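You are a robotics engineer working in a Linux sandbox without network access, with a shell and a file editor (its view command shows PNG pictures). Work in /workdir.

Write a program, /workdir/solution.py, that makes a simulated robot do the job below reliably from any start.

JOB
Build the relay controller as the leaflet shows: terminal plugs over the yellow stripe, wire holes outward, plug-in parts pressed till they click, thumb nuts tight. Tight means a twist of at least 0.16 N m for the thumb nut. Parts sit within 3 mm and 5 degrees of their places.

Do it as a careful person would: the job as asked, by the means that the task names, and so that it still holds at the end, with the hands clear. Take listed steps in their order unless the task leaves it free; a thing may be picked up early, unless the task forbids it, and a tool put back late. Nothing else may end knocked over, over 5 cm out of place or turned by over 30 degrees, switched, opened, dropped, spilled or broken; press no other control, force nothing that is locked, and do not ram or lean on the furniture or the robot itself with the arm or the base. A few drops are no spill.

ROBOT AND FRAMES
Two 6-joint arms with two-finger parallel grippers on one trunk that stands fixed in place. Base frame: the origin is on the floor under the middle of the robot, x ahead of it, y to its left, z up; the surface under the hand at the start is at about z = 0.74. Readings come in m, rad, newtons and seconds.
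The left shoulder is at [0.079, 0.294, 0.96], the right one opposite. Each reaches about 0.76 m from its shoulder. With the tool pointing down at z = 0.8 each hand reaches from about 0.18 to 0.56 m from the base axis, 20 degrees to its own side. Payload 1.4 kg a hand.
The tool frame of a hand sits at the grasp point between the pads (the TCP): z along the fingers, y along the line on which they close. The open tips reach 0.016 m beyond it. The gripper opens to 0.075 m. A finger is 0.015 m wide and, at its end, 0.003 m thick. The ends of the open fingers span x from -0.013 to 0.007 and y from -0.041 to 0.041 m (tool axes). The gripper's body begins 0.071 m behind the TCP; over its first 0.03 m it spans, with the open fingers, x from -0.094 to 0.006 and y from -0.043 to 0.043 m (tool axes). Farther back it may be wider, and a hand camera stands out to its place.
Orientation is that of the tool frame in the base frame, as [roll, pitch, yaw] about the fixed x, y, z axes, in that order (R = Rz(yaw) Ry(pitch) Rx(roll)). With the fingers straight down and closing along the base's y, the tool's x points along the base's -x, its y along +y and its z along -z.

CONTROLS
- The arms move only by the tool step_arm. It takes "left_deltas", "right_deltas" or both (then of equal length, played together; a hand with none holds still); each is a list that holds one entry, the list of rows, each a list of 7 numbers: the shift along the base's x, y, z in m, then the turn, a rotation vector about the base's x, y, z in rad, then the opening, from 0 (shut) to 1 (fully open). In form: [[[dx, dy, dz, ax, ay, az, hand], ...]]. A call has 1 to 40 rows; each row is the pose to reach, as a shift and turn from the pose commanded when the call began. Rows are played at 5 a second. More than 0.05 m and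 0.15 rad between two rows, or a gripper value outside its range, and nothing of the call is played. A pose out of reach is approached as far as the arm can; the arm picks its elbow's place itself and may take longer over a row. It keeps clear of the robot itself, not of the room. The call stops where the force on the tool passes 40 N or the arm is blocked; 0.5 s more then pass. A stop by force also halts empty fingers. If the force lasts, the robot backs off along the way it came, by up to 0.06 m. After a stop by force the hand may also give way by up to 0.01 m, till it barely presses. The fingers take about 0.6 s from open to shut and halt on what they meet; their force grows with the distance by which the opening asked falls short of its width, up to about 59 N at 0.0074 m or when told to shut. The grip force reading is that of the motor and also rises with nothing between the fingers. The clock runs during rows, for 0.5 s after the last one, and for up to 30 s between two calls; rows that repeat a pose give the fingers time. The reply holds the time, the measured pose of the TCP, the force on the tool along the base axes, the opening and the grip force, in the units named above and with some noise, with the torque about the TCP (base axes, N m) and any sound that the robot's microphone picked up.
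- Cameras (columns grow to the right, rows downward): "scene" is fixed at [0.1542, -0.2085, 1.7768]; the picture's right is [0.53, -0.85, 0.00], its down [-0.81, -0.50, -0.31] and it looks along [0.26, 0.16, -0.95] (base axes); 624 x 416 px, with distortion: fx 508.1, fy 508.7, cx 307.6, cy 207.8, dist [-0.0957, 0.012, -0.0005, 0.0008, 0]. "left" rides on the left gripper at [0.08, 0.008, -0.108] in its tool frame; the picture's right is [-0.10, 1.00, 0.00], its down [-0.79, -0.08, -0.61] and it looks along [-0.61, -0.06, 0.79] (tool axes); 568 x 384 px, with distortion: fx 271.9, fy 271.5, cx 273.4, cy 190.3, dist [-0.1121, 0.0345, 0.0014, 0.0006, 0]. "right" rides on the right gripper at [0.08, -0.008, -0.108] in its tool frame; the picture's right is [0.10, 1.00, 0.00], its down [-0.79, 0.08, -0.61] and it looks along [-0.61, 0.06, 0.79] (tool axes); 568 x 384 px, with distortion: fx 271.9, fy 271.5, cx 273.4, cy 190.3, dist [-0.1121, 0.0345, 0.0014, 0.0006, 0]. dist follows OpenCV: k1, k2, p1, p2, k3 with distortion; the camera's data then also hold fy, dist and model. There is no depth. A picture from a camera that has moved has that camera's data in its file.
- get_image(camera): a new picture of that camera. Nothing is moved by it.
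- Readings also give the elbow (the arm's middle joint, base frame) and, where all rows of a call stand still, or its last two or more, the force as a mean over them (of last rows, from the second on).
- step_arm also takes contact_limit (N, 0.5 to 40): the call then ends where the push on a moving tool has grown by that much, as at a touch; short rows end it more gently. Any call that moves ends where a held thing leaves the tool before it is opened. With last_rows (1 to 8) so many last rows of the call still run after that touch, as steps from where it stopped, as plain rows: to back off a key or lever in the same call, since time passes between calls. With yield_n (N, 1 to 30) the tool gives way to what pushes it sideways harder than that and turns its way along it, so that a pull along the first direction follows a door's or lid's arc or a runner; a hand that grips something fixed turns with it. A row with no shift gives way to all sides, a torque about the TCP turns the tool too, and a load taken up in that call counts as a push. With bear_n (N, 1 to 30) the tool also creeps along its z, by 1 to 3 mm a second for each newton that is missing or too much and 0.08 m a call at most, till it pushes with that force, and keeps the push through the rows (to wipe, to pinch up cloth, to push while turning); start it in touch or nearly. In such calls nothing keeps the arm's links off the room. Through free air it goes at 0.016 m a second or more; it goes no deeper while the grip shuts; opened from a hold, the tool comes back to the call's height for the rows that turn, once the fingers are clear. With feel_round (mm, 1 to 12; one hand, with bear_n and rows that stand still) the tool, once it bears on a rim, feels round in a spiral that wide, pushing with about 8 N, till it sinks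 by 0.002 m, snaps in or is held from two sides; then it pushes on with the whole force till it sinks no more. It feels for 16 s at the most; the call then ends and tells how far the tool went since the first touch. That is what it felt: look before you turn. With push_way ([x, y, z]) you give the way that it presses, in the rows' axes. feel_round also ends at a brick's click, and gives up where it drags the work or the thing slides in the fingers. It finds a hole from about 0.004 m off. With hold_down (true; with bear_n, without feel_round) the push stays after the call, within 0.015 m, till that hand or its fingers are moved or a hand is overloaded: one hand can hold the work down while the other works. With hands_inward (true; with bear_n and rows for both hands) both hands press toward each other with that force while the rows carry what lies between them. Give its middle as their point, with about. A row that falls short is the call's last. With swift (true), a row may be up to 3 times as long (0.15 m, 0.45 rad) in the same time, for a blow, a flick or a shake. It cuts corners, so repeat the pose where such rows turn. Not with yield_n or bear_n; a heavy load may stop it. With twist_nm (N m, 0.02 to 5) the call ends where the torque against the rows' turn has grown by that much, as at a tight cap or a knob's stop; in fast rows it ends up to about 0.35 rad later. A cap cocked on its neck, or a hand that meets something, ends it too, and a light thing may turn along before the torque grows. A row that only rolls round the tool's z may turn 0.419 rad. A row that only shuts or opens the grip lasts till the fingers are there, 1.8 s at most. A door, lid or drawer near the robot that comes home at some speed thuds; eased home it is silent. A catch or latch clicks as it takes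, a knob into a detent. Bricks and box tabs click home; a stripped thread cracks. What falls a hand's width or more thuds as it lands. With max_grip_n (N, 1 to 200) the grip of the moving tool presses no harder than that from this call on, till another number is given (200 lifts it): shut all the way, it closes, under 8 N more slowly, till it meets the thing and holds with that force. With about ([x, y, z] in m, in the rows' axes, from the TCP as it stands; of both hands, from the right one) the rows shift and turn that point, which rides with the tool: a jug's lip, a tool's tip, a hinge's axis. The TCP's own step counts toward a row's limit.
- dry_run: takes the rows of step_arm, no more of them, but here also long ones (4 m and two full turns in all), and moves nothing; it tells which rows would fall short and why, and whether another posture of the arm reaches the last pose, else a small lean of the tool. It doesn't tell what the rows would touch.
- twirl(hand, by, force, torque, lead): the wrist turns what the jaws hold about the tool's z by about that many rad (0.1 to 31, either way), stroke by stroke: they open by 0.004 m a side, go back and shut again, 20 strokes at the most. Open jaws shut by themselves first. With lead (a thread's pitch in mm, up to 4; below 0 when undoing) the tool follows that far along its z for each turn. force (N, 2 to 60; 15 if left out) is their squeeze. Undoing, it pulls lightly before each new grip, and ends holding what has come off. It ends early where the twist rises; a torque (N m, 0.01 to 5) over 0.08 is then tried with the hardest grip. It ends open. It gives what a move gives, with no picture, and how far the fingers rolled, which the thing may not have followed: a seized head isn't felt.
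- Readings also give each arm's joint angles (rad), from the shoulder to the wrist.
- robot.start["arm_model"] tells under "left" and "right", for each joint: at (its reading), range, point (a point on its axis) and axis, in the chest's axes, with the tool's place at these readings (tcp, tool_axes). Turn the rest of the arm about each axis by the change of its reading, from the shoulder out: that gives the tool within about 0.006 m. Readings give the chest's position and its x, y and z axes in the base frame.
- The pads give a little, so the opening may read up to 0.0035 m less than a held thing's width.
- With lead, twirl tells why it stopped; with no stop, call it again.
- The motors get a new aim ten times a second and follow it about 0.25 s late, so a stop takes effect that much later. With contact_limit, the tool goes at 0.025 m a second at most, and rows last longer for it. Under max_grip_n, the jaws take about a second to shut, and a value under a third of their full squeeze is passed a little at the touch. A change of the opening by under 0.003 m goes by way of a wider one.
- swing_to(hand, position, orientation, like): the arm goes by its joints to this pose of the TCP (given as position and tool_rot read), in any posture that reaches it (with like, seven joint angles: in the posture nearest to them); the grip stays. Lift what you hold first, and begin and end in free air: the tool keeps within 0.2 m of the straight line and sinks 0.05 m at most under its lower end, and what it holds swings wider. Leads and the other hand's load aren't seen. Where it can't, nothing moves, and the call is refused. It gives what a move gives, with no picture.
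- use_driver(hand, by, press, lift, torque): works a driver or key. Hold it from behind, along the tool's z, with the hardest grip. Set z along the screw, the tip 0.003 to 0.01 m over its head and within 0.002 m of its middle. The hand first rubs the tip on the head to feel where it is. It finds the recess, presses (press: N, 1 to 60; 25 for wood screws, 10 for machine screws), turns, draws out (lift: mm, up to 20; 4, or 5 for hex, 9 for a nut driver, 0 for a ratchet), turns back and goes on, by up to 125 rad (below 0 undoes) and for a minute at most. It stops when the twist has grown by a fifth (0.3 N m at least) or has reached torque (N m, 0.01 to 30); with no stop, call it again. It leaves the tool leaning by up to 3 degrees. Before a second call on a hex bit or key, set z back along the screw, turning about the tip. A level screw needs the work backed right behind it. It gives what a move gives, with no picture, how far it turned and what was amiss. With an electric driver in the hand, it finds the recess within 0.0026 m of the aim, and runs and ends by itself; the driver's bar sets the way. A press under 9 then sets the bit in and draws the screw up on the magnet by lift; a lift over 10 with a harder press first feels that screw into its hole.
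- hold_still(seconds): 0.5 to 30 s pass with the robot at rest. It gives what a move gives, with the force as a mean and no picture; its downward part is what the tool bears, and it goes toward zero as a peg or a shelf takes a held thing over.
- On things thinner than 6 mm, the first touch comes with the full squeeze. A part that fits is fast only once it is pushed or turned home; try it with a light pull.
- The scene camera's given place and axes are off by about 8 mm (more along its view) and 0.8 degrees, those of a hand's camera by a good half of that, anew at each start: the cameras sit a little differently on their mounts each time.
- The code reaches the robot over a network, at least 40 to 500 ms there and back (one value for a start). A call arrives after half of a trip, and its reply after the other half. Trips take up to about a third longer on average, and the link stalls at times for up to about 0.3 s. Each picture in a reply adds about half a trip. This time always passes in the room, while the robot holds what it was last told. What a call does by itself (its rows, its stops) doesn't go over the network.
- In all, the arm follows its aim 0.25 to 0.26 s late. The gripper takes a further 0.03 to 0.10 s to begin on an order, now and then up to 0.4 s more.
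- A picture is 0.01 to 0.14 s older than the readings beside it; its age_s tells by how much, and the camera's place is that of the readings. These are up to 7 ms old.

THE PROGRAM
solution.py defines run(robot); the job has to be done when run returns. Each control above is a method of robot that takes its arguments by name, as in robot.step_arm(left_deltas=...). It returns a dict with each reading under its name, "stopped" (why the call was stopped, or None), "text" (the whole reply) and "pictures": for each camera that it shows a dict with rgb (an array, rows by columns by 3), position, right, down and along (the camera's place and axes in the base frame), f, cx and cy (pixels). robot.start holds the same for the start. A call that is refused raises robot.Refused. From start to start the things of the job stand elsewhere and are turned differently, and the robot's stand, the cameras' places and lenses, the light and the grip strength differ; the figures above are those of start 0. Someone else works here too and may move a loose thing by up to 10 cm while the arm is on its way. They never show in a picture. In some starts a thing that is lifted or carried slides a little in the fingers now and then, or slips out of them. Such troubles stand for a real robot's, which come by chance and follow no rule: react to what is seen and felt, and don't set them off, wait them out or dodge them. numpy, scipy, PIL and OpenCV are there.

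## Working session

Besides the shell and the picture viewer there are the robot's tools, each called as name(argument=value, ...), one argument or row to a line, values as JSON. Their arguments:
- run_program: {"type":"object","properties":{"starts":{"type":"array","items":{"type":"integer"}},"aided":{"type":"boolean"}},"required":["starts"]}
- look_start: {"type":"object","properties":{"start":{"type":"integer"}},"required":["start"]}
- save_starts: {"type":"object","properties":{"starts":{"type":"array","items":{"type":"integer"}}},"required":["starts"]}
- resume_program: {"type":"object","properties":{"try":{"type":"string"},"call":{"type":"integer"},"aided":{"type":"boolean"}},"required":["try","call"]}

Start 0 reads:
time: 0.0
left_position: [0.3423, 0.1947, 0.962]
left_tool_rot: [-3.135, 0.0, 3.138]
left_ft_force: [-0.2, 0.3, -0.7]
left_moment: [0.02, 0.02, -0.07]
left_grip_width: 0.0749
left_finger_force: 0.1
left_joint angles: [0.309, 0.271, 0.0, 1.588, 1.281, 1.564, 0.305]
left_elbow: [0.1458, 0.2721, 1.2139]
right_position: [0.2803, -0.4359, 0.9598]
right_tool_rot: [-3.131, -0.002, 3.138]
right_ft_force: [-0.2, -0.1, 0.1]
right_moment: [-0.01, -0.01, 0.04]
right_grip_width: 0.0749
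right_finger_force: 0.1
right_joint angles: [-0.469, 0.096, 0.0, 1.805, 1.236, 1.581, -0.466]
right_elbow: [0.0999, -0.3209, 1.223]
chest position: [-0.0, -0.0, 0.9599]
chest axes: [[1.0, -0.0004, 0.0], [0.0004, 1.0, 0.0], [0.0, 0.0, 1.0]]
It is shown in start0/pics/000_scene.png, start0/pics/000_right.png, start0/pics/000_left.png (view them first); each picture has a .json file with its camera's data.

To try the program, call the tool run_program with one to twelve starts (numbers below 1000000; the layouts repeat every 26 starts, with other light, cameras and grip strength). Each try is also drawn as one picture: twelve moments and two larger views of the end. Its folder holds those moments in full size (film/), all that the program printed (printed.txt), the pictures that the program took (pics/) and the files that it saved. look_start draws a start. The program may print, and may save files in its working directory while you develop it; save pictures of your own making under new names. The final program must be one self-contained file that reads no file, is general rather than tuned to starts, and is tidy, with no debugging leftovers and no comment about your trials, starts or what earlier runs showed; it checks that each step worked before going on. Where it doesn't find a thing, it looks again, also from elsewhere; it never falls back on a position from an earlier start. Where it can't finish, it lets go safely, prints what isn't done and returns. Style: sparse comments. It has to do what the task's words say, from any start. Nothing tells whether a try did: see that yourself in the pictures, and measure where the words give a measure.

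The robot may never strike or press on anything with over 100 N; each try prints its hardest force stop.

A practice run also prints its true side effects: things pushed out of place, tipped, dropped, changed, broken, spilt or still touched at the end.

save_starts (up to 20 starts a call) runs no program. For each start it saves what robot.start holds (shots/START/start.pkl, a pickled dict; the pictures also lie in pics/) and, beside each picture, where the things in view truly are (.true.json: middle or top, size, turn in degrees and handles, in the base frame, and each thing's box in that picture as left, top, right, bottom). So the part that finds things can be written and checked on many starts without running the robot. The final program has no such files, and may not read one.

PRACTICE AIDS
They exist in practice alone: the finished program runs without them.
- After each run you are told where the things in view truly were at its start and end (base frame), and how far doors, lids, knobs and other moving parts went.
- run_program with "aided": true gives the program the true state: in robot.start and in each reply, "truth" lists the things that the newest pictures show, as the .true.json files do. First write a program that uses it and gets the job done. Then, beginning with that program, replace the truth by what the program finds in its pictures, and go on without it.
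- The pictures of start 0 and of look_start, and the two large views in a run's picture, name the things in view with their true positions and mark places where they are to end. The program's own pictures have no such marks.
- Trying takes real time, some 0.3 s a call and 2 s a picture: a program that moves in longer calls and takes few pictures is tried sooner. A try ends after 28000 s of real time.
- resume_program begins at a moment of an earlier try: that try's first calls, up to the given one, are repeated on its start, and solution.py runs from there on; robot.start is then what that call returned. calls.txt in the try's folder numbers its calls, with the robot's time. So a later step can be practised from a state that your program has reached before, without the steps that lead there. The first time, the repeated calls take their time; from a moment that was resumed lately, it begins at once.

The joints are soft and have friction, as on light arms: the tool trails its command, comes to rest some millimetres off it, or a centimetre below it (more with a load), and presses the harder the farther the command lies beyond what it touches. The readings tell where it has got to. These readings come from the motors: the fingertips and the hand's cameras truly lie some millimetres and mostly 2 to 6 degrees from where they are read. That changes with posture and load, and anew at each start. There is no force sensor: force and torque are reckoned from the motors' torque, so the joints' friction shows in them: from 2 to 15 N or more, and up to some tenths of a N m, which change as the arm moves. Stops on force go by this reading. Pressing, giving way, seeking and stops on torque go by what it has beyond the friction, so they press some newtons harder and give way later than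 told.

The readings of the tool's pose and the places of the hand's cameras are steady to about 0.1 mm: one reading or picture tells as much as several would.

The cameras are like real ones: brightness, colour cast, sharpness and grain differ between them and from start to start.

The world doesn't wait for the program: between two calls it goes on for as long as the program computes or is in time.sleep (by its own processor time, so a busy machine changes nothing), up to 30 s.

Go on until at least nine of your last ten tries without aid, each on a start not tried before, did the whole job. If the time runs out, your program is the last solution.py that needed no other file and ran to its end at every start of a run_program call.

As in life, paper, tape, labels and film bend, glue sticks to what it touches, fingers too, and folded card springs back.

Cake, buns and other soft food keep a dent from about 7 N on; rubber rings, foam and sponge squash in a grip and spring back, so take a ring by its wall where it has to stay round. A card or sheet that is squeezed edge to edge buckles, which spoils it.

```bash
cd /workdir; ls -laR . | head -50; for f in start0/pics/*.json; do echo $f; cat $f; echo; done; nproc; python3 -V
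```

```text
.:
total 16
drwxr-xr-x  4 agent agent 4096 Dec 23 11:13 .
drwxr-xr-x 22 root  root  4096 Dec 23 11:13 ..
drwxr-xr-x  2 agent agent 4096 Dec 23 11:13 pics
drwxr-xr-x  3 agent agent 4096 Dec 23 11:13 start0

./pics:
total 8
drwxr-xr-x 2 agent agent 4096 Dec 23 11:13 .
drwxr-xr-x 4 agent agent 4096 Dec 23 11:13 ..

./start0:
total 12
drwxr-xr-x 3 agent agent 4096 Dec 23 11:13 .
drwxr-xr-x 4 agent agent 4096 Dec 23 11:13 ..
drwxr-xr-x 2 agent agent 4096 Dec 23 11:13 pics

./start0/pics:
total 1040
drwxr-xr-x 2 agent agent   4096 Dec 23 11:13 .
drwxr-xr-x 3 agent agent   4096 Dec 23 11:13 ..
-rw-r--r-- 1 agent agent    276 Jan  1  1970 000_left.json
-rw-r--r-- 1 agent agent 340057 Jan  1  1970 000_left.png
-rw-r--r-- 1 agent agent    274 Jan  1  1970 000_right.json
-rw-r--r-- 1 agent agent 296378 Jan  1  1970 000_right.png
-rw-r--r-- 1 agent agent    277 Jan  1  1970 000_scene.json
-rw-r--r-- 1 agent agent 398555 Jan  1  1970 000_scene.png
start0/pics/000_left.json
{"position": [0.2631, 0.204, 1.0707], "right": [0.0999, 0.9949, -0.0083], "down": [0.7877, -0.074, 0.6116], "along": [0.6079, -0.0677, -0.7911], "f": 271.9, "cx": 273.4, "cy": 190.3, "fy": 271.5, "dist": [-0.1121, 0.0345, 0.0014, 0.0006, 0], "model": "radial", "age_s": 0.037}
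start0/pics/000_right.json
{"position": [0.2, -0.4422, 1.0676], "right": [-0.0942, 0.9955, -0.0121], "down": [0.7886, 0.082, 0.6094], "along": [0.6077, 0.0479, -0.7928], "f": 271.9, "cx": 273.4, "cy": 190.3, "fy": 271.5, "dist": [-0.1121, 0.0345, 0.0014, 0.0006, 0], "model": "radial", "age_s": 0.044}
start0/pics/000_scene.json
{"position": [0.1542, -0.2085, 1.7768], "right": [0.5307, -0.8476, 0.0], "down": [-0.8058, -0.5045, -0.3102], "along": [0.2629, 0.1646, -0.9507], "f": 508.1, "cx": 307.6, "cy": 207.8, "fy": 508.7, "dist": [-0.0957, 0.012, -0.0005, 0.0008, 0], "model": "radial", "age_s": 0.058}
2
Python 3.13.15
```

View /workdir/start0/pics/000_scene.png

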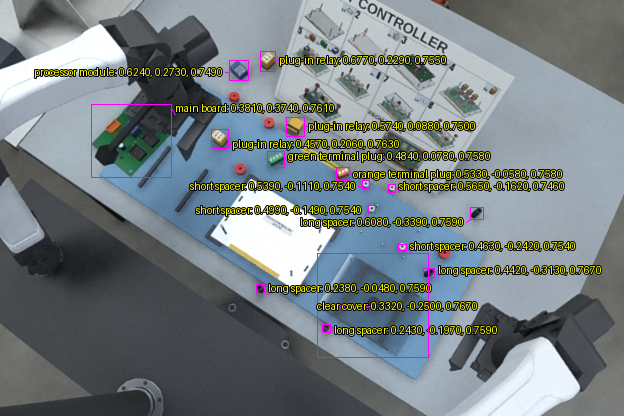

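View /workdir/start0/pics/000_right.png

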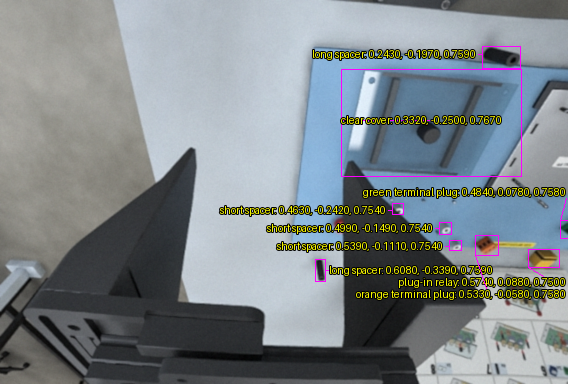

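View /workdir/start0/pics/000_left.png

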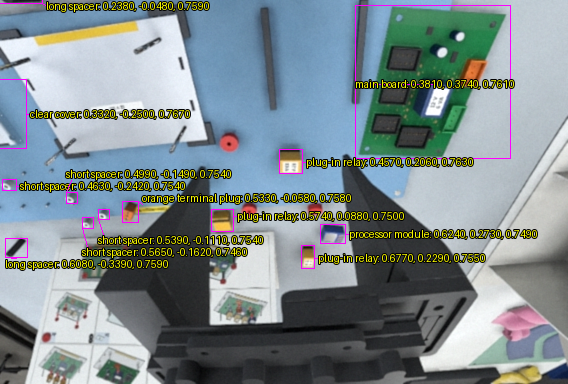

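save_starts(
  starts=[0,1,2,3,4,5,6,7,8,9,10,11,12,13,14,15,16,17,18,19],
)

```text
shots/0: start.pkl, pics/000_scene.true.json, pics/000_right.true.json, pics/000_left.true.json
shots/1: start.pkl, pics/000_scene.true.json, pics/000_right.true.json, pics/000_left.true.json
shots/2: start.pkl, pics/000_scene.true.json, pics/000_right.true.json, pics/000_left.true.json
shots/3: start.pkl, pics/000_scene.true.json, pics/000_right.true.json, pics/000_left.true.json
shots/4: start.pkl, pics/000_scene.true.json, pics/000_right.true.json, pics/000_left.true.json
shots/5: start.pkl, pics/000_scene.true.json, pics/000_right.true.json, pics/000_left.true.json
shots/6: start.pkl, pics/000_scene.true.json, pics/000_right.true.json, pics/000_left.true.json
shots/7: start.pkl, pics/000_scene.true.json, pics/000_right.true.json, pics/000_left.true.json
shots/8: start.pkl, pics/000_scene.true.json, pics/000_right.true.json, pics/000_left.true.json
shots/9: start.pkl, pics/000_scene.true.json, pics/000_right.true.json, pics/000_left.true.json
shots/10: start.pkl, pics/000_scene.true.json, pics/000_right.true.json, pics/000_left.true.json
shots/11: start.pkl, pics/000_scene.true.json, pics/000_right.true.json, pics/000_left.true.json
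shots/12: start.pkl, pics/000_scene.true.json, pics/000_right.true.json, pics/000_left.true.json
shots/13: start.pkl, pics/000_scene.true.json, pics/000_right.true.json, pics/000_left.true.json
shots/14: start.pkl, pics/000_scene.true.json, pics/000_right.true.json, pics/000_left.true.json
shots/15: start.pkl, pics/000_scene.true.json, pics/000_right.true.json, pics/000_left.true.json
shots/16: start.pkl, pics/000_scene.true.json, pics/000_right.true.json, pics/000_left.true.json
shots/17: start.pkl, pics/000_scene.true.json, pics/000_right.true.json, pics/000_left.true.json
shots/18: start.pkl, pics/000_scene.true.json, pics/000_right.true.json, pics/000_left.true.json
shots/19: start.pkl, pics/000_scene.true.json, pics/000_right.true.json, pics/000_left.true.json
```

save_starts(
  starts=[20,21,22,23,24,25],
)

```text
shots/20: start.pkl, pics/000_scene.true.json, pics/000_right.true.json, pics/000_left.true.json
shots/21: start.pkl, pics/000_scene.true.json, pics/000_right.true.json, pics/000_left.true.json
shots/22: start.pkl, pics/000_scene.true.json, pics/000_right.true.json, pics/000_left.true.json
shots/23: start.pkl, pics/000_scene.true.json, pics/000_right.true.json, pics/000_left.true.json
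shots/24: start.pkl, pics/000_scene.true.json, pics/000_right.true.json, pics/000_left.true.json
shots/25: start.pkl, pics/000_scene.true.json, pics/000_right.true.json, pics/000_left.true.json
```

```bash
cd /workdir; ls shots/0 shots/0/pics; cat shots/0/pics/000_scene.true.json; echo; python3 -c "
import pickle
d=pickle.load(open('shots/0/start.pkl','rb'))
for k,v in d.items():
    if k!='pictures': print(k, repr(v))
for k,v in d['pictures'].items():
    print(k,{a:(b if a!='rgb' else b.shape) for a,b in v.items()})
"; pip list 2>/dev/null; free -g; df -h /workdir; which gcc g++ cc clang
```

```text
shots/0:
pics
start.pkl

shots/0/pics:
000_left.json
000_left.png
000_left.true.json
000_right.json
000_right.png
000_right.true.json
000_scene.json
000_scene.png
000_scene.true.json
{"time_s": 0.0, "things": [{"name": "short spacer", "centre": [0.463, -0.242, 0.754], "size": [0.013, 0.013, 0.012], "yaw": 123.0, "tilt": 0, "foot_top_z": [0.748, 0.76], "box": [398, 244, 406, 250]}, {"name": "long spacer", "centre": [0.238, -0.048, 0.759], "size": [0.013, 0.013, 0.038], "yaw": -54.0, "tilt": 0, "foot_top_z": [0.74, 0.778], "box": [256, 284, 264, 293]}, {"name": "short spacer", "centre": [0.499, -0.149, 0.754], "size": [0.013, 0.013, 0.012], "yaw": -11.0, "tilt": 0, "foot_top_z": [0.748, 0.76], "box": [368, 205, 375, 213]}, {"name": "long spacer", "centre": [0.442, -0.313, 0.767], "size": [0.013, 0.013, 0.038], "yaw": -42.0, "tilt": 0, "foot_top_z": [0.748, 0.786], "box": [423, 268, 434, 277]}, {"name": "short spacer", "centre": [0.539, -0.111, 0.754], "size": [0.013, 0.013, 0.012], "yaw": 79.0, "tilt": 0, "foot_top_z": [0.748, 0.76], "box": [362, 180, 369, 188]}, {"name": "long spacer", "centre": [0.243, -0.197, 0.759], "size": [0.013, 0.013, 0.038], "yaw": -44.0, "tilt": 0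, "foot_top_z": [0.74, 0.778], "box": [322, 324, 330, 332]}, {"name": "short spacer", "centre": [0.565, -0.162, 0.746], "size": [0.013, 0.013, 0.012], "yaw": -2.0, "tilt": 0, "foot_top_z": [0.74, 0.752], "box": [388, 184, 395, 192]}, {"name": "long spacer", "centre": [0.608, -0.339, 0.759], "size": [0.013, 0.013, 0.038], "yaw": -75.0, "tilt": 0, "foot_top_z": [0.74, 0.778], "box": [470, 207, 483, 219]}, {"name": "main board", "centre": [0.381, 0.374, 0.761], "size": [0.18, 0.125, 0.027], "yaw": 174.0, "tilt": 0, "foot_top_z": [0.748, 0.775], "box": [91, 104, 171, 177]}, {"name": "clear cover", "centre": [0.332, -0.25, 0.767], "size": [0.18, 0.125, 0.022], "yaw": -90.0, "tilt": 0, "foot_top_z": [0.756, 0.778], "box": [317, 253, 428, 357]}, {"name": "plug-in relay", "centre": [0.677, 0.229, 0.755], "size": [0.02, 0.028, 0.03], "yaw": 83.0, "tilt": 0, "foot_top_z": [0.74, 0.77], "box": [260, 51, 275, 71]}, {"name": "plug-in relay", "centre": [0.457, 0.206, 0.763], "size": [0.02, 0.028, 0.03], "yaw": -5.0, "tilt": 0, "foot_top_z": [0.748, 0.778], "box": [211, 129, 228, 148]}, {"name": "plug-in relay", "centre": [0.574, 0.088, 0.75], "size": [0.02, 0.028, 0.03], "yaw": 0.0, "tilt": 90, "foot_top_z": [0.74, 0.76], "box": [286, 117, 304, 136]}, {"name": "green terminal plug", "centre": [0.484, 0.078, 0.758], "size": [0.032, 0.015, 0.021], "yaw": -27.0, "tilt": 0, "foot_top_z": [0.748, 0.769], "box": [267, 151, 284, 167]}, {"name": "orange terminal plug", "centre": [0.533, -0.058, 0.758], "size": [0.024, 0.015, 0.021], "yaw": -33.0, "tilt": 0, "foot_top_z": [0.748, 0.769], "box": [336, 167, 349, 180]}, {"name": "processor module", "centre": [0.624, 0.273, 0.749], "size": [0.026, 0.036, 0.019], "yaw": -14.0, "tilt": 0, "foot_top_z": [0.74, 0.759], "box": [229, 60, 248, 80]}]}
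stopped None
text 'time: 0.0\nleft_position: [0.3423, 0.1947, 0.962]\nleft_tool_rot: [-3.135, 0.0, 3.138]\nleft_ft_force: [-0.2, 0.3, -0.7]\nleft_moment: [0.02, 0.02, -0.07]\nleft_grip_width: 0.0749\nleft_finger_force: 0.1\nleft_joint angles: [0.309, 0.271, 0.0, 1.588, 1.281, 1.564, 0.305]\nleft_elbow: [0.1458, 0.2721, 1.2139]\nright_position: [0.2803, -0.4359, 0.9598]\nright_tool_rot: [-3.131, -0.002, 3.138]\nright_ft_force: [-0.2, -0.1, 0.1]\nright_moment: [-0.01, -0.01, 0.04]\nright_grip_width: 0.0749\nright_finger_force: 0.1\nright_joint angles: [-0.469, 0.096, 0.0, 1.805, 1.236, 1.581, -0.466]\nright_elbow: [0.0999, -0.3209, 1.223]\nchest position: [-0.0, -0.0, 0.9599]\nchest axes: [[1.0, -0.0004, 0.0], [0.0004, 1.0, 0.0], [0.0, 0.0, 1.0]]'
time 0.0
left_position [0.3423, 0.1947, 0.962]
left_tool_rot [-3.135, 0.0, 3.138]
left_ft_force [-0.2, 0.3, -0.7]
left_moment [0.02, 0.02, -0.07]
left_grip_width 0.0749
left_finger_force 0.1
left_joint angles [0.309, 0.271, 0.0, 1.588, 1.281, 1.564, 0.305]
left_elbow [0.1458, 0.2721, 1.2139]
right_position [0.2803, -0.4359, 0.9598]
right_tool_rot [-3.131, -0.002, 3.138]
right_ft_force [-0.2, -0.1, 0.1]
right_moment [-0.01, -0.01, 0.04]
right_grip_width 0.0749
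right_finger_force 0.1
right_joint angles [-0.469, 0.096, 0.0, 1.805, 1.236, 1.581, -0.466]
right_elbow [0.0999, -0.3209, 1.223]
chest position [-0.0, -0.0, 0.9599]
chest axes [[1.0, -0.0004, 0.0], [0.0004, 1.0, 0.0], [0.0, 0.0, 1.0]]
arm_model {'left': {'at': [0.30875, 0.27053, 0.0, 1.58808, 1.28177, 1.56416, 0.30613], 'range': [[-2.58309, 3.01942], [-1.53589, 2.05949], [0.0, 0.0], [0.03491, 3.05433], [-1.53589, 1.53589], [0.03491, 3.10669], [-2.05949, 2.05949]], 'point': [[0.06, 0.3, -0.0409], [0.079, 0.2939, 0.0], [0.079, 0.2939, 0.0], [0.1462, 0.2725, 0.2544], [0.3863, 0.1959, 0.2424], [0.424, 0.1839, 0.1685], [0.3864, 0.1957, 0.1331]], 'axis': [[0.0, 0.0, -1.0], [0.3038, 0.9527, 0.0], [0.0, 0.0, 0.0], [0.3038, 0.9527, 0.0], [0.3038, 0.9527, 0.0], [0.9527, -0.3038, 0.0013], [0.0008, 0.0068, 1.0]], 'slides': [False, False, False, False, False, False, False], 'tcp': [0.3423, 0.1949, 0.0021], 'tool_axes': [[-1.0, 0.0026, 0.0008], [0.0026, 1.0, -0.0068], [-0.0008, -0.0068, -1.0]]}, 'right': {'at': [-0.46949, 0.09599, 0.0, 1.80554, 1.23657, 1.58144, -0.46618], 'range': [[-2.58309, 3.01942], [-1.53589, 2.05949], [0.0, 0.0], [0.03491, 3.05433], [-1.53589, 1.53589], [0.03491, 3.10669], [-2.05949, 2.05949]], 'point': [[0.06, -0.3, -0.0409], [0.0778, -0.309, 0.0], [0.0778, -0.309, 0.0], [0.1004, -0.3205, 0.2628], [0.3245, -0.4341, 0.24], [0.3599, -0.4521, 0.1661], [0.3246, -0.4346, 0.1307]], 'axis': [[0.0, 0.0, 1.0], [0.4524, 0.8918, 0.0], [0.0, 0.0, 0.0], [0.4524, 0.8918, 0.0], [0.4524, 0.8918, 0.0], [-0.8918, 0.4524, -0.0036], [-0.0016, -0.0111, -0.9999]], 'slides': [False, False, False, False, False, False, False], 'tcp': [0.2804, -0.436, -0.0002], 'tool_axes': [[-1.0, 0.0033, 0.0015], [0.0032, 0.9999, -0.0111], [-0.0016, -0.0111, -0.9999]]}}
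scene {'position': array([ 0.1542, -0.2085,  1.7768]), 'right': array([ 0.5307, -0.8476,  0.    ]), 'down': array([-0.8058, -0.5045, -0.3102]), 'along': array([ 0.2629,  0.1646, -0.9507]), 'f': 508.1, 'cx': 307.6, 'cy': 207.8, 'fy': 508.7, 'dist': array([-0.0957,  0.012 , -0.0005,  0.0008,  0.    ]), 'model': 'radial', 'age_s': 0.058, 'rgb': (416, 624, 3)}
right {'position': array([ 0.2   , -0.4422,  1.0676]), 'right': array([-0.0942,  0.9955, -0.0121]), 'down': array([0.7886, 0.082 , 0.6094]), 'along': array([ 0.6077,  0.0479, -0.7928]), 'f': 271.9, 'cx': 273.4, 'cy': 190.3, 'fy': 271.5, 'dist': array([-0.1121,  0.0345,  0.0014,  0.0006,  0.    ]), 'model': 'radial', 'age_s': 0.044, 'rgb': (384, 568, 3)}
left {'position': array([0.2631, 0.204 , 1.0707]), 'right': array([ 0.0999,  0.9949, -0.0083]), 'down': array([ 0.7877, -0.074 ,  0.6116]), 'along': array([ 0.6079, -0.0677, -0.7911]), 'f': 271.9, 'cx': 273.4, 'cy': 190.3, 'fy': 271.5, 'dist': array([-0.1121,  0.0345,  0.0014,  0.0006,  0.    ]), 'model': 'radial', 'age_s': 0.037, 'rgb': (384, 568, 3)}
               total        used        free      shared  buff/cache   available
Mem:               3           0           3           0           0           3
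Swap:              0           0           0
Filesystem      Size  Used Avail Use% Mounted on
/dev/vda        252G  1.4G   80G   2% /which: no gcc in (/usr/local/sbin:/usr/local/bin:/usr/sbin:/usr/bin:/sbin:/bin)
which: no g++ in (/usr/local/sbin:/usr/local/bin:/usr/sbin:/usr/bin:/sbin:/bin)
which: no cc in (/usr/local/sbin:/usr/local/bin:/usr/sbin:/usr/bin:/sbin:/bin)
which: no clang in (/usr/local/sbin:/usr/local/bin:/usr/sbin:/usr/bin:/sbin:/bin)
```

```bash
cd /workdir; mkdir -p v; python3 -c "
import cv2
im=cv2.imread('shots/0/pics/000_scene.png')
cv2.imwrite('v/a.png',cv2.resize(im,None,fx=2.5,fy=2.5,interpolation=cv2.INTER_CUBIC))
"
```

```text
(no output)
```

View /workdir/v/a.png

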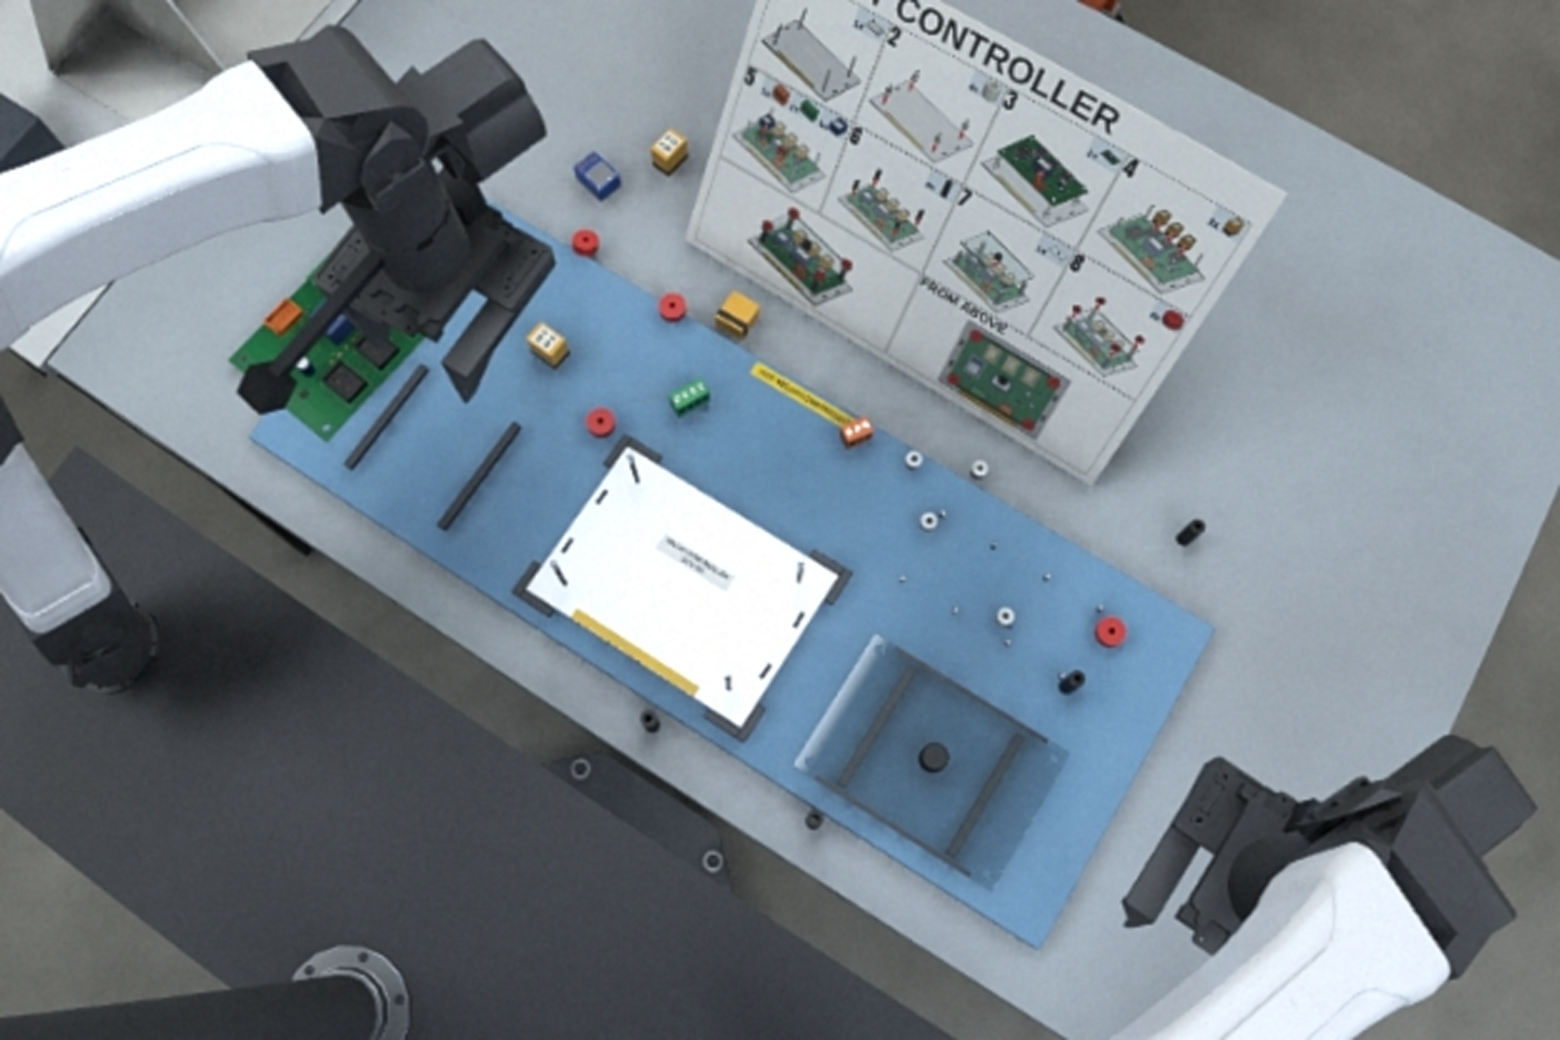

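```bash
cd /workdir; python3 -c "
import json,pickle
for s in range(26):
    th={}
    for c in ['scene','left','right']:
        for t in json.load(open(f'shots/{s}/pics/000_{c}.true.json'))['things']:
            th[(t['name'],tuple(t['centre']))]=t
    d=pickle.load(open(f'shots/{s}/start.pkl','rb'))
    print('---',s,len(th),d['left_position'],d['right_position'],d['chest position'],d['pictures']['scene']['position'])
    print('; '.join(f\"{k[0].replace(' spacer','').replace('plug-in ','').replace(' terminal plug','')} {t['centre'][0]:.3f},{t['centre'][1]:.3f},{t['foot_top_z'][0]} y{t['yaw']:.0f}\"+(f\" T{t['tilt']}\" if t['tilt'] else '') for k,t in sorted(th.items())))
"
python3 -c "
import cv2,numpy as np
for k in range(0,26,6):
    ims=[cv2.imread(f'shots/{s%26}/pics/000_scene.png') for s in range(k,k+6)]
    for i,im in enumerate(ims): cv2.putText(im,str(k+i),(5,20),0,0.7,(0,255,255),2)
    cv2.imwrite(f'v/m{k}.png',np.vstack([np.hstack(ims[:3]),np.hstack(ims[3:])]))
import scipy; print(cv2.__version__, np.__version__, scipy.__version__)
"
```

```text
--- 0 16 [0.3423, 0.1947, 0.962] [0.2803, -0.4359, 0.9598] [-0.0, -0.0, 0.9599] [ 0.1542 -0.2085  1.7768]
clear cover 0.332,-0.250,0.756 y-90; green 0.484,0.078,0.748 y-27; long 0.238,-0.048,0.74 y-54; long 0.243,-0.197,0.74 y-44; long 0.442,-0.313,0.748 y-42; long 0.608,-0.339,0.74 y-75; main board 0.381,0.374,0.748 y174; orange 0.533,-0.058,0.748 y-33; relay 0.457,0.206,0.748 y-5; relay 0.574,0.088,0.74 y0 T90; relay 0.677,0.229,0.74 y83; processor module 0.624,0.273,0.74 y-14; short 0.463,-0.242,0.748 y123; short 0.499,-0.149,0.748 y-11; short 0.539,-0.111,0.748 y79; short 0.565,-0.162,0.74 y-2
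--- 1 16 [0.314, 0.2395, 1.0046] [0.2882, -0.4236, 0.9596] [0.0001, 0.0001, 0.96] [0.1106 0.8303 1.8628]
clear cover 0.382,-0.250,0.756 y-90; green 0.494,0.400,0.74 y-167 T90; long 0.511,0.107,0.748 y-16; long 0.528,-0.199,0.748 y115; long 0.545,-0.036,0.748 y160; long 0.558,-0.402,0.74 y-130; main board 0.378,0.345,0.744 y-90 T5; orange 0.621,0.174,0.74 y-59 T90; relay 0.398,0.143,0.748 y-94; relay 0.507,0.202,0.748 y-5; relay 0.509,0.266,0.748 y169; processor module 0.583,0.366,0.748 y-50; short 0.282,-0.050,0.74 y100; short 0.473,-0.355,0.748 y47; short 0.497,0.000,0.748 y-103; short 0.576,-0.108,0.748 y-71
--- 2 16 [0.2623, 0.295, 0.9922] [0.3095, -0.3753, 0.9605] [-0.0002, 0.0001, 0.96] [0.1535 0.2719 1.8312]
clear cover 0.353,-0.294,0.743 y53 T5; green 0.489,0.366,0.748 y57; long 0.415,-0.113,0.748 y-19; long 0.474,-0.092,0.748 y179; long 0.490,-0.233,0.748 y-28; long 0.523,0.043,0.748 y141; main board 0.341,0.416,0.74 y122 T5; orange 0.530,-0.008,0.748 y75; relay 0.225,0.232,0.74 y149; relay 0.454,0.165,0.748 y-26; relay 0.576,-0.039,0.74 y-14; processor module 0.541,0.212,0.748 y-109; short 0.447,0.115,0.748 y77; short 0.479,-0.028,0.748 y28; short 0.532,0.077,0.748 y-70; short 0.603,-0.266,0.74 y129
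--- 3 16 [0.27, 0.4506, 0.9885] [0.2949, -0.1571, 1.006] [-0.0, 0.0001, 0.96] [0.2507 0.2927 1.7995]
clear cover 0.389,-0.294,0.756 y72; green 0.659,0.335,0.74 y-14; long 0.350,-0.164,0.748 y-77; long 0.515,-0.157,0.748 y105; long 0.610,-0.410,0.74 y-108; long 0.689,-0.298,0.74 y14; main board 0.382,0.240,0.756 y-90; orange 0.515,0.410,0.74 y82 T90; relay 0.480,0.290,0.748 y-90; relay 0.563,0.319,0.748 y26; relay 0.620,-0.107,0.74 y-109 T19; processor module 0.492,0.148,0.748 y71; short 0.288,-0.167,0.74 y-7; short 0.499,0.096,0.748 y-52; short 0.552,-0.383,0.748 y-40; short 0.562,-0.137,0.748 y-109
--- 4 16 [0.3681, 0.2233, 0.9628] [0.2765, -0.4444, 0.9612] [0.0, 0.0, 0.9601] [ 0.3162 -0.994   1.7149]
clear cover 0.351,-0.237,0.756 y-113; green 0.543,0.318,0.748 y-165; long 0.496,-0.378,0.748 y30; long 0.535,-0.119,0.748 y148; long 0.573,-0.232,0.748 y28; long 0.621,-0.099,0.738 y90 T90; main board 0.363,0.227,0.756 y127; orange 0.390,0.367,0.748 y-73; relay 0.530,0.381,0.748 y66; relay 0.532,0.159,0.748 y-42; relay 0.587,0.173,0.748 y59; processor module 0.523,-0.067,0.748 y118; short 0.540,-0.242,0.748 y-160; short 0.561,-0.339,0.748 y26; short 0.568,-0.092,0.748 y-154; short 0.673,-0.316,0.74 y163
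--- 5 16 [0.3276, 0.22, 0.9621] [0.2764, -0.4409, 0.9611] [-0.0001, 0.0001, 0.96] [ 0.2124 -0.6331  1.6214]
clear cover 0.334,-0.366,0.747 y-95 T5; green 0.629,-0.019,0.74 y-70 T90; long 0.556,-0.091,0.748 y-92; long 0.584,0.030,0.748 y-7; long 0.612,0.139,0.74 y79; long 0.614,-0.373,0.74 y175; main board 0.386,0.267,0.746 y84 T5; orange 0.495,-0.130,0.748 y-74; relay 0.524,0.270,0.748 y115; relay 0.572,0.113,0.748 y-166; relay 0.670,0.265,0.74 y-149; processor module 0.473,0.097,0.748 y-76; short 0.283,-0.225,0.74 y-174; short 0.495,-0.095,0.748 y-77; short 0.540,-0.056,0.748 y106; short 0.663,-0.373,0.74 y50
--- 6 16 [0.3629, 0.2079, 0.9628] [0.3212, -0.0928, 0.9629] [0.0, -0.0002, 0.9599] [ 0.2564 -0.6778  1.4059]
clear cover 0.332,-0.200,0.756 y-90; green 0.523,0.280,0.748 y-64; long 0.486,0.000,0.748 y-112; long 0.515,-0.305,0.748 y-147; long 0.547,-0.094,0.748 y-151; long 0.570,0.224,0.74 y20; main board 0.326,0.387,0.746 y4 T5; orange 0.571,0.058,0.74 y-118 T90; relay 0.255,0.243,0.748 y147; relay 0.349,0.223,0.748 y-83; relay 0.586,0.328,0.74 y-112; processor module 0.466,0.439,0.739 y-131 T22; short 0.239,-0.165,0.74 y90; short 0.381,-0.323,0.748 y104; short 0.452,-0.286,0.748 y40; short 0.531,0.010,0.748 y-47
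--- 7 16 [0.319, 0.0941, 0.9637] [0.2541, -0.4752, 0.9828] [0.0001, 0.0, 0.9599] [ 0.0176 -0.0872  1.76  ]
clear cover 0.288,-0.458,0.747 y-84 T5; green 0.435,0.126,0.748 y108; long 0.236,-0.282,0.74 y-28; long 0.447,-0.528,0.748 y-103; long 0.461,-0.237,0.748 y28; long 0.540,-0.105,0.748 y114; main board 0.295,0.105,0.756 y-107; relay 0.404,0.264,0.74 y24 T90; relay 0.443,0.213,0.748 y177; relay 0.491,-0.049,0.748 y161; processor module 0.469,0.033,0.748 y-116; short 0.232,-0.171,0.74 y-85; short 0.470,-0.273,0.748 y-177; short 0.544,-0.191,0.748 y-82; short 0.573,-0.217,0.738 y-82 T90; thumb nut 0.597,0.079,0.74 y105
--- 8 16 [0.307, 0.1284, 0.9911] [0.3073, -0.1286, 0.9629] [0.0003, 0.0001, 0.96] [ 0.226  -0.6973  1.4686]
clear cover 0.382,-0.250,0.756 y-90; green 0.452,0.361,0.748 y138; long 0.283,-0.195,0.738 y89 T90; long 0.498,-0.241,0.748 y-87; long 0.626,0.046,0.74 y-172; long 0.701,-0.347,0.74 y-125; main board 0.382,0.240,0.756 y-90; orange 0.514,0.402,0.74 y133 T90; relay 0.552,0.198,0.748 y158; relay 0.626,-0.035,0.74 y-118; relay 0.628,0.143,0.74 y93 T90; processor module 0.615,0.248,0.74 y71 T15; short 0.287,-0.309,0.74 y-89; short 0.523,-0.272,0.748 y-83; short 0.547,-0.244,0.748 y-7; short 0.713,-0.241,0.74 y37
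--- 9 16 [0.3172, 0.1083, 0.9629] [0.3448, -0.1919, 0.963] [0.0003, 0.0, 0.9602] [ 0.0829 -0.7912  1.4032]
clear cover 0.347,-0.319,0.756 y-101; green 0.548,0.206,0.748 y106; long 0.488,-0.400,0.748 y-27; long 0.564,-0.069,0.74 y-89; long 0.565,-0.360,0.74 y69; long 0.699,-0.361,0.74 y150; main board 0.370,0.330,0.74 y138 T5; orange 0.545,-0.019,0.748 y-70; relay 0.403,0.107,0.748 y100; relay 0.515,0.286,0.748 y174; relay 0.622,0.189,0.74 y-21; processor module 0.234,-0.113,0.74 y165 T20; short 0.240,-0.351,0.74 y167; short 0.413,-0.195,0.748 y-148; short 0.573,-0.255,0.74 y-6; short 0.623,-0.331,0.74 y-164
--- 10 16 [0.3068, 0.1225, 0.993] [0.2463, -0.4807, 1.0006] [0.0, 0.0, 0.9598] [ 0.3239 -0.8067  1.4581]
clear cover 0.373,-0.378,0.747 y-8 T5; green 0.634,0.198,0.74 y-81; long 0.319,-0.201,0.748 y-170; long 0.453,-0.210,0.748 y-83; long 0.554,-0.361,0.748 y62; long 0.577,0.071,0.748 y82; main board 0.382,0.190,0.756 y-90; orange 0.515,0.157,0.748 y40; relay 0.530,0.237,0.748 y90; relay 0.628,0.011,0.74 y-32 T90; relay 0.633,0.249,0.74 y-102; processor module 0.598,-0.137,0.748 y19; short 0.341,-0.276,0.748 y147; short 0.495,-0.459,0.74 y-100; short 0.616,-0.428,0.74 y-155; short 0.718,-0.313,0.74 y44
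--- 11 16 [0.2669, 0.2888, 0.9609] [0.3104, -0.3751, 0.959] [0.0002, 0.0, 0.9599] [ 0.0899 -0.0093  1.7741]
clear cover 0.318,-0.261,0.747 y83 T5; green 0.456,0.316,0.748 y-10; long 0.452,-0.144,0.748 y113; long 0.479,-0.106,0.748 y123; long 0.496,-0.231,0.748 y-90; long 0.521,-0.077,0.748 y-114; main board 0.301,0.369,0.745 y109 T5; orange 0.328,0.222,0.748 y-8; relay 0.423,0.400,0.748 y1; relay 0.462,0.264,0.748 y44; relay 0.624,0.289,0.74 y-178; processor module 0.479,0.171,0.748 y-34; short 0.344,-0.097,0.748 y-137; short 0.442,0.101,0.748 y0; short 0.565,-0.084,0.74 y-58; short 0.565,0.110,0.74 y-130
--- 12 16 [0.3172, 0.1096, 0.9625] [0.3256, -0.2226, 1.0016] [-0.0002, -0.0, 0.9601] [ 0.018  -0.8884  1.2232]
clear cover 0.363,-0.385,0.756 y89; green 0.554,0.046,0.748 y13; long 0.477,-0.483,0.748 y-34; long 0.534,-0.458,0.748 y175; long 0.550,-0.010,0.748 y137; long 0.601,-0.417,0.748 y109; main board 0.337,0.179,0.756 y-102; orange 0.584,0.265,0.748 y30; relay 0.275,0.021,0.74 y129 T90; relay 0.477,0.151,0.748 y38; relay 0.657,0.231,0.74 y9; processor module 0.536,0.099,0.748 y-82; short 0.494,-0.210,0.748 y54; short 0.549,-0.195,0.748 y-124; short 0.627,-0.192,0.74 y-78; short 0.682,-0.357,0.74 y166
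--- 13 16 [0.256, 0.0902, 1.0125] [0.3518, -0.1773, 0.963] [-0.0001, -0.0001, 0.9598] [-0.0575 -0.8405  1.1647]
clear cover 0.316,-0.320,0.756 y174; green 0.469,0.324,0.748 y1; long 0.442,-0.087,0.748 y-71; long 0.501,-0.254,0.748 y-140; long 0.541,-0.102,0.748 y0; long 0.564,-0.041,0.74 y-140; main board 0.308,0.148,0.748 y0 T7; orange 0.569,0.098,0.74 y-25; relay 0.491,0.186,0.748 y-21; relay 0.512,0.250,0.748 y22; relay 0.571,0.249,0.74 y85; processor module 0.560,-0.197,0.74 y-118 T18; short 0.401,-0.412,0.748 y-6; short 0.480,-0.406,0.748 y169; short 0.575,0.002,0.74 y176; short 0.589,-0.298,0.74 y96
--- 14 16 [0.3113, 0.2434, 0.9621] [0.2931, -0.4138, 0.9593] [-0.0, 0.0, 0.96] [0.232  0.8025 1.4078]
clear cover 0.308,-0.233,0.756 y114; green 0.522,0.160,0.748 y-90; long 0.466,-0.188,0.748 y-157; long 0.475,-0.097,0.748 y-172; long 0.539,-0.138,0.748 y115; long 0.572,-0.205,0.738 y75 T90; main board 0.310,0.363,0.745 y123 T5; orange 0.579,0.245,0.74 y11 T90; relay 0.330,0.223,0.748 y-90; relay 0.523,0.388,0.748 y36; relay 0.607,0.366,0.74 y126; processor module 0.526,-0.064,0.748 y-3; short 0.269,-0.082,0.748 y-24; short 0.471,-0.308,0.748 y108; short 0.573,-0.113,0.74 y-50; short 0.611,-0.332,0.74 y-127
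--- 15 16 [0.304, 0.1353, 1.0041] [0.3469, -0.1863, 0.9628] [-0.0, 0.0001, 0.96] [0.1138 0.6432 1.2265]
clear cover 0.337,-0.467,0.747 y-160 T5; green 0.239,0.044,0.74 y80; long 0.241,-0.291,0.74 y25; long 0.418,-0.317,0.748 y23; long 0.466,-0.487,0.748 y175; long 0.505,-0.090,0.748 y-157; main board 0.332,0.090,0.756 y-90; orange 0.700,0.122,0.74 y23; relay 0.480,-0.223,0.748 y163; relay 0.492,0.072,0.748 y69; relay 0.578,0.173,0.74 y38 T90; processor module 0.567,0.060,0.74 y36 T14; short 0.346,-0.287,0.748 y45; short 0.459,-0.047,0.748 y163; short 0.517,0.012,0.748 y-81; short 0.590,-0.384,0.74 y-49
--- 16 16 [0.2845, 0.4316, 0.9903] [0.2376, -0.4893, 0.9616] [-0.0, 0.0001, 0.9599] [0.2748 0.6135 1.6038]
clear cover 0.432,-0.300,0.756 y-90; green 0.646,0.010,0.748 y-14; long 0.338,-0.191,0.74 y66; long 0.551,-0.128,0.748 y27; long 0.588,-0.393,0.748 y0; long 0.651,-0.115,0.748 y142; main board 0.416,0.257,0.747 y-91 T5; orange 0.606,0.329,0.748 y12; relay 0.550,0.334,0.748 y-104; relay 0.641,-0.030,0.748 y-160; relay 0.666,0.220,0.74 y11; processor module 0.665,0.174,0.74 y-99 T16; short 0.339,-0.292,0.74 y-58; short 0.555,-0.405,0.748 y-151; short 0.589,-0.318,0.748 y33; short 0.692,-0.414,0.74 y74
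--- 17 16 [0.3045, 0.1279, 0.9627] [0.3444, -0.1909, 0.9635] [0.0, -0.0001, 0.96] [-0.1226 -0.8656  1.1611]
clear cover 0.320,-0.445,0.743 y-132 T5; green 0.531,0.245,0.748 y113; long 0.333,-0.288,0.748 y118; long 0.449,-0.342,0.748 y138; long 0.465,-0.390,0.748 y26; long 0.543,-0.116,0.748 y-47; main board 0.308,0.109,0.756 y97; orange 0.651,0.155,0.74 y-12; relay 0.423,0.320,0.74 y-174 T90; relay 0.427,0.071,0.748 y101; relay 0.436,0.220,0.748 y-98; processor module 0.234,-0.123,0.74 y-93 T14; short 0.457,-0.494,0.748 y2; short 0.536,-0.183,0.748 y45; short 0.542,-0.502,0.738 y180 T90; short 0.564,-0.322,0.74 y66
--- 18 16 [0.3042, 0.1392, 0.9632] [0.2731, -0.4468, 1.0063] [0.0001, -0.0002, 0.9601] [ 0.0422 -0.8382  1.0872]
clear cover 0.394,-0.286,0.756 y-105; green 0.537,0.158,0.748 y21; long 0.395,-0.416,0.748 y-152; long 0.541,-0.212,0.748 y123; long 0.598,-0.328,0.748 y6; long 0.627,-0.166,0.74 y112; main board 0.360,0.196,0.756 y11; orange 0.625,0.271,0.74 y-119 T90; relay 0.332,0.085,0.748 y-156; relay 0.520,0.091,0.748 y-23; relay 0.698,0.202,0.74 y68; processor module 0.421,0.323,0.748 y-34; short 0.492,-0.050,0.748 y27; short 0.518,-0.149,0.748 y-173; short 0.568,-0.262,0.748 y161; short 0.613,-0.012,0.74 y119
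--- 19 16 [0.2967, 0.4069, 0.9994] [0.3102, -0.2431, 0.9625] [0.0002, 0.0002, 0.9601] [-0.0339 -1.0654  1.5357]
clear cover 0.382,-0.300,0.756 y-90; green 0.459,0.332,0.748 y110; long 0.504,-0.287,0.748 y-57; long 0.617,-0.354,0.74 y-90; long 0.679,-0.398,0.74 y140; long 0.745,-0.296,0.74 y-106; main board 0.382,0.190,0.756 y-90; orange 0.624,0.038,0.74 y-51; relay 0.380,0.074,0.748 y-84; relay 0.501,-0.146,0.748 y-66; relay 0.581,0.082,0.748 y-8; processor module 0.484,0.133,0.748 y89; short 0.289,-0.319,0.74 y-178; short 0.502,0.001,0.748 y-101; short 0.582,-0.195,0.748 y-42; short 0.582,-0.144,0.748 y-69
--- 20 16 [0.2676, 0.4544, 1.0078] [0.2576, -0.4685, 0.9612] [0.0, -0.0, 0.96] [0.1278 0.2322 1.7798]
clear cover 0.382,-0.300,0.756 y-90; green 0.547,0.310,0.748 y-50; long 0.548,0.075,0.748 y166; long 0.570,-0.241,0.748 y48; long 0.594,-0.040,0.748 y97; long 0.686,-0.376,0.74 y-170; main board 0.382,0.190,0.756 y-90; orange 0.649,0.285,0.74 y-80; relay 0.280,0.089,0.74 y-114; relay 0.561,0.006,0.748 y154; relay 0.619,0.173,0.74 y-77 T20; processor module 0.490,0.261,0.748 y28; short 0.466,-0.187,0.748 y-60; short 0.484,-0.266,0.748 y-75; short 0.536,-0.431,0.748 y-134; short 0.610,-0.369,0.738 y-89 T90
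--- 21 16 [0.3055, 0.1313, 0.9629] [0.261, -0.4637, 0.9614] [-0.0, -0.0002, 0.96] [0.0694 0.6117 1.9425]
clear cover 0.382,-0.350,0.756 y-90; green 0.528,0.039,0.748 y106; long 0.283,-0.170,0.74 y-169; long 0.506,-0.352,0.748 y82; long 0.551,-0.188,0.748 y72; long 0.613,-0.072,0.74 y-62; main board 0.359,0.247,0.743 y92 T5; orange 0.470,0.255,0.748 y-108; relay 0.525,0.195,0.748 y-62; relay 0.530,-0.085,0.748 y-42; relay 0.575,0.298,0.74 y-94; short 0.282,-0.266,0.74 y-16; short 0.522,-0.448,0.748 y65; short 0.627,-0.250,0.74 y168; short 0.645,-0.388,0.74 y-134; thumb nut 0.614,0.259,0.74 y-173
--- 22 16 [0.2906, 0.1667, 0.9882] [0.3032, -0.1385, 0.9633] [0.0, 0.0001, 0.9599] [ 0.1887 -0.7704  1.4401]
clear cover 0.312,-0.344,0.743 y125 T5; green 0.598,0.266,0.74 y102; long 0.240,-0.006,0.74 y-83; long 0.476,0.026,0.748 y172; long 0.551,-0.237,0.748 y-54; long 0.566,-0.313,0.74 y9; main board 0.334,0.364,0.741 y75 T5; orange 0.456,-0.050,0.748 y-165; relay 0.335,0.157,0.748 y-120; relay 0.575,0.085,0.74 y81 T90; relay 0.628,0.337,0.74 y-107; processor module 0.535,0.016,0.748 y26; short 0.232,-0.075,0.74 y121; short 0.239,-0.127,0.74 y93; short 0.537,-0.391,0.748 y-6; short 0.562,-0.043,0.74 y-90
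--- 23 16 [0.2616, 0.0761, 1.0109] [0.253, -0.4754, 0.9991] [-0.0001, 0.0001, 0.9602] [0.1674 0.2127 1.776 ]
clear cover 0.332,-0.350,0.756 y-90; green 0.540,0.017,0.748 y63; long 0.409,-0.462,0.748 y82; long 0.426,-0.494,0.748 y-172; long 0.458,-0.374,0.748 y53; long 0.518,-0.127,0.748 y152; main board 0.335,0.087,0.756 y-179; orange 0.463,0.256,0.748 y24; relay 0.231,-0.111,0.74 y-31 T90; relay 0.467,0.134,0.748 y-75; relay 0.572,0.189,0.74 y6 T90; processor module 0.536,0.258,0.748 y-161; short 0.240,-0.010,0.74 y-177; short 0.243,-0.266,0.74 y-173; short 0.477,-0.460,0.748 y129; short 0.513,-0.286,0.748 y167
--- 24 16 [0.2959, 0.4055, 0.9619] [0.3286, -0.2177, 0.9898] [0.0001, -0.0, 0.9601] [0.0481 0.1452 1.7651]
clear cover 0.332,-0.350,0.756 y-90; green 0.394,0.131,0.748 y-129; long 0.478,-0.257,0.748 y109; long 0.569,0.045,0.74 y-28; long 0.576,-0.171,0.74 y113; main board 0.447,0.301,0.74 y-178 T6; orange 0.546,0.204,0.748 y171; relay 0.317,0.121,0.748 y128; relay 0.460,-0.080,0.748 y147; relay 0.573,-0.012,0.74 y49 T90; processor module 0.524,0.064,0.748 y160; short 0.456,-0.474,0.748 y-115; short 0.511,-0.022,0.748 y-47; short 0.515,-0.278,0.748 y15; short 0.522,-0.318,0.748 y13; thumb nut 0.514,-0.085,0.748 y-51
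--- 25 16 [0.2772, 0.1835, 0.9988] [0.2855, -0.4282, 0.9983] [-0.0001, -0.0, 0.9599] [ 0.2559 -0.1254  1.7967]
clear cover 0.371,-0.274,0.756 y-47; green 0.512,0.156,0.748 y57; long 0.445,-0.135,0.748 y-13; long 0.525,-0.193,0.748 y-97; long 0.624,-0.216,0.74 y-159; long 0.671,-0.350,0.74 y11; main board 0.382,0.240,0.756 y-90; orange 0.633,0.022,0.74 y77; relay 0.556,0.332,0.748 y21; relay 0.638,0.275,0.74 y-137; relay 0.692,0.254,0.74 y51; processor module 0.596,-0.113,0.748 y-46; short 0.532,-0.404,0.738 y176 T90; short 0.575,-0.305,0.748 y-74; short 0.584,-0.350,0.748 y46; short 0.585,0.093,0.748 y31
4.12.0 2.3.5 1.16.1
```

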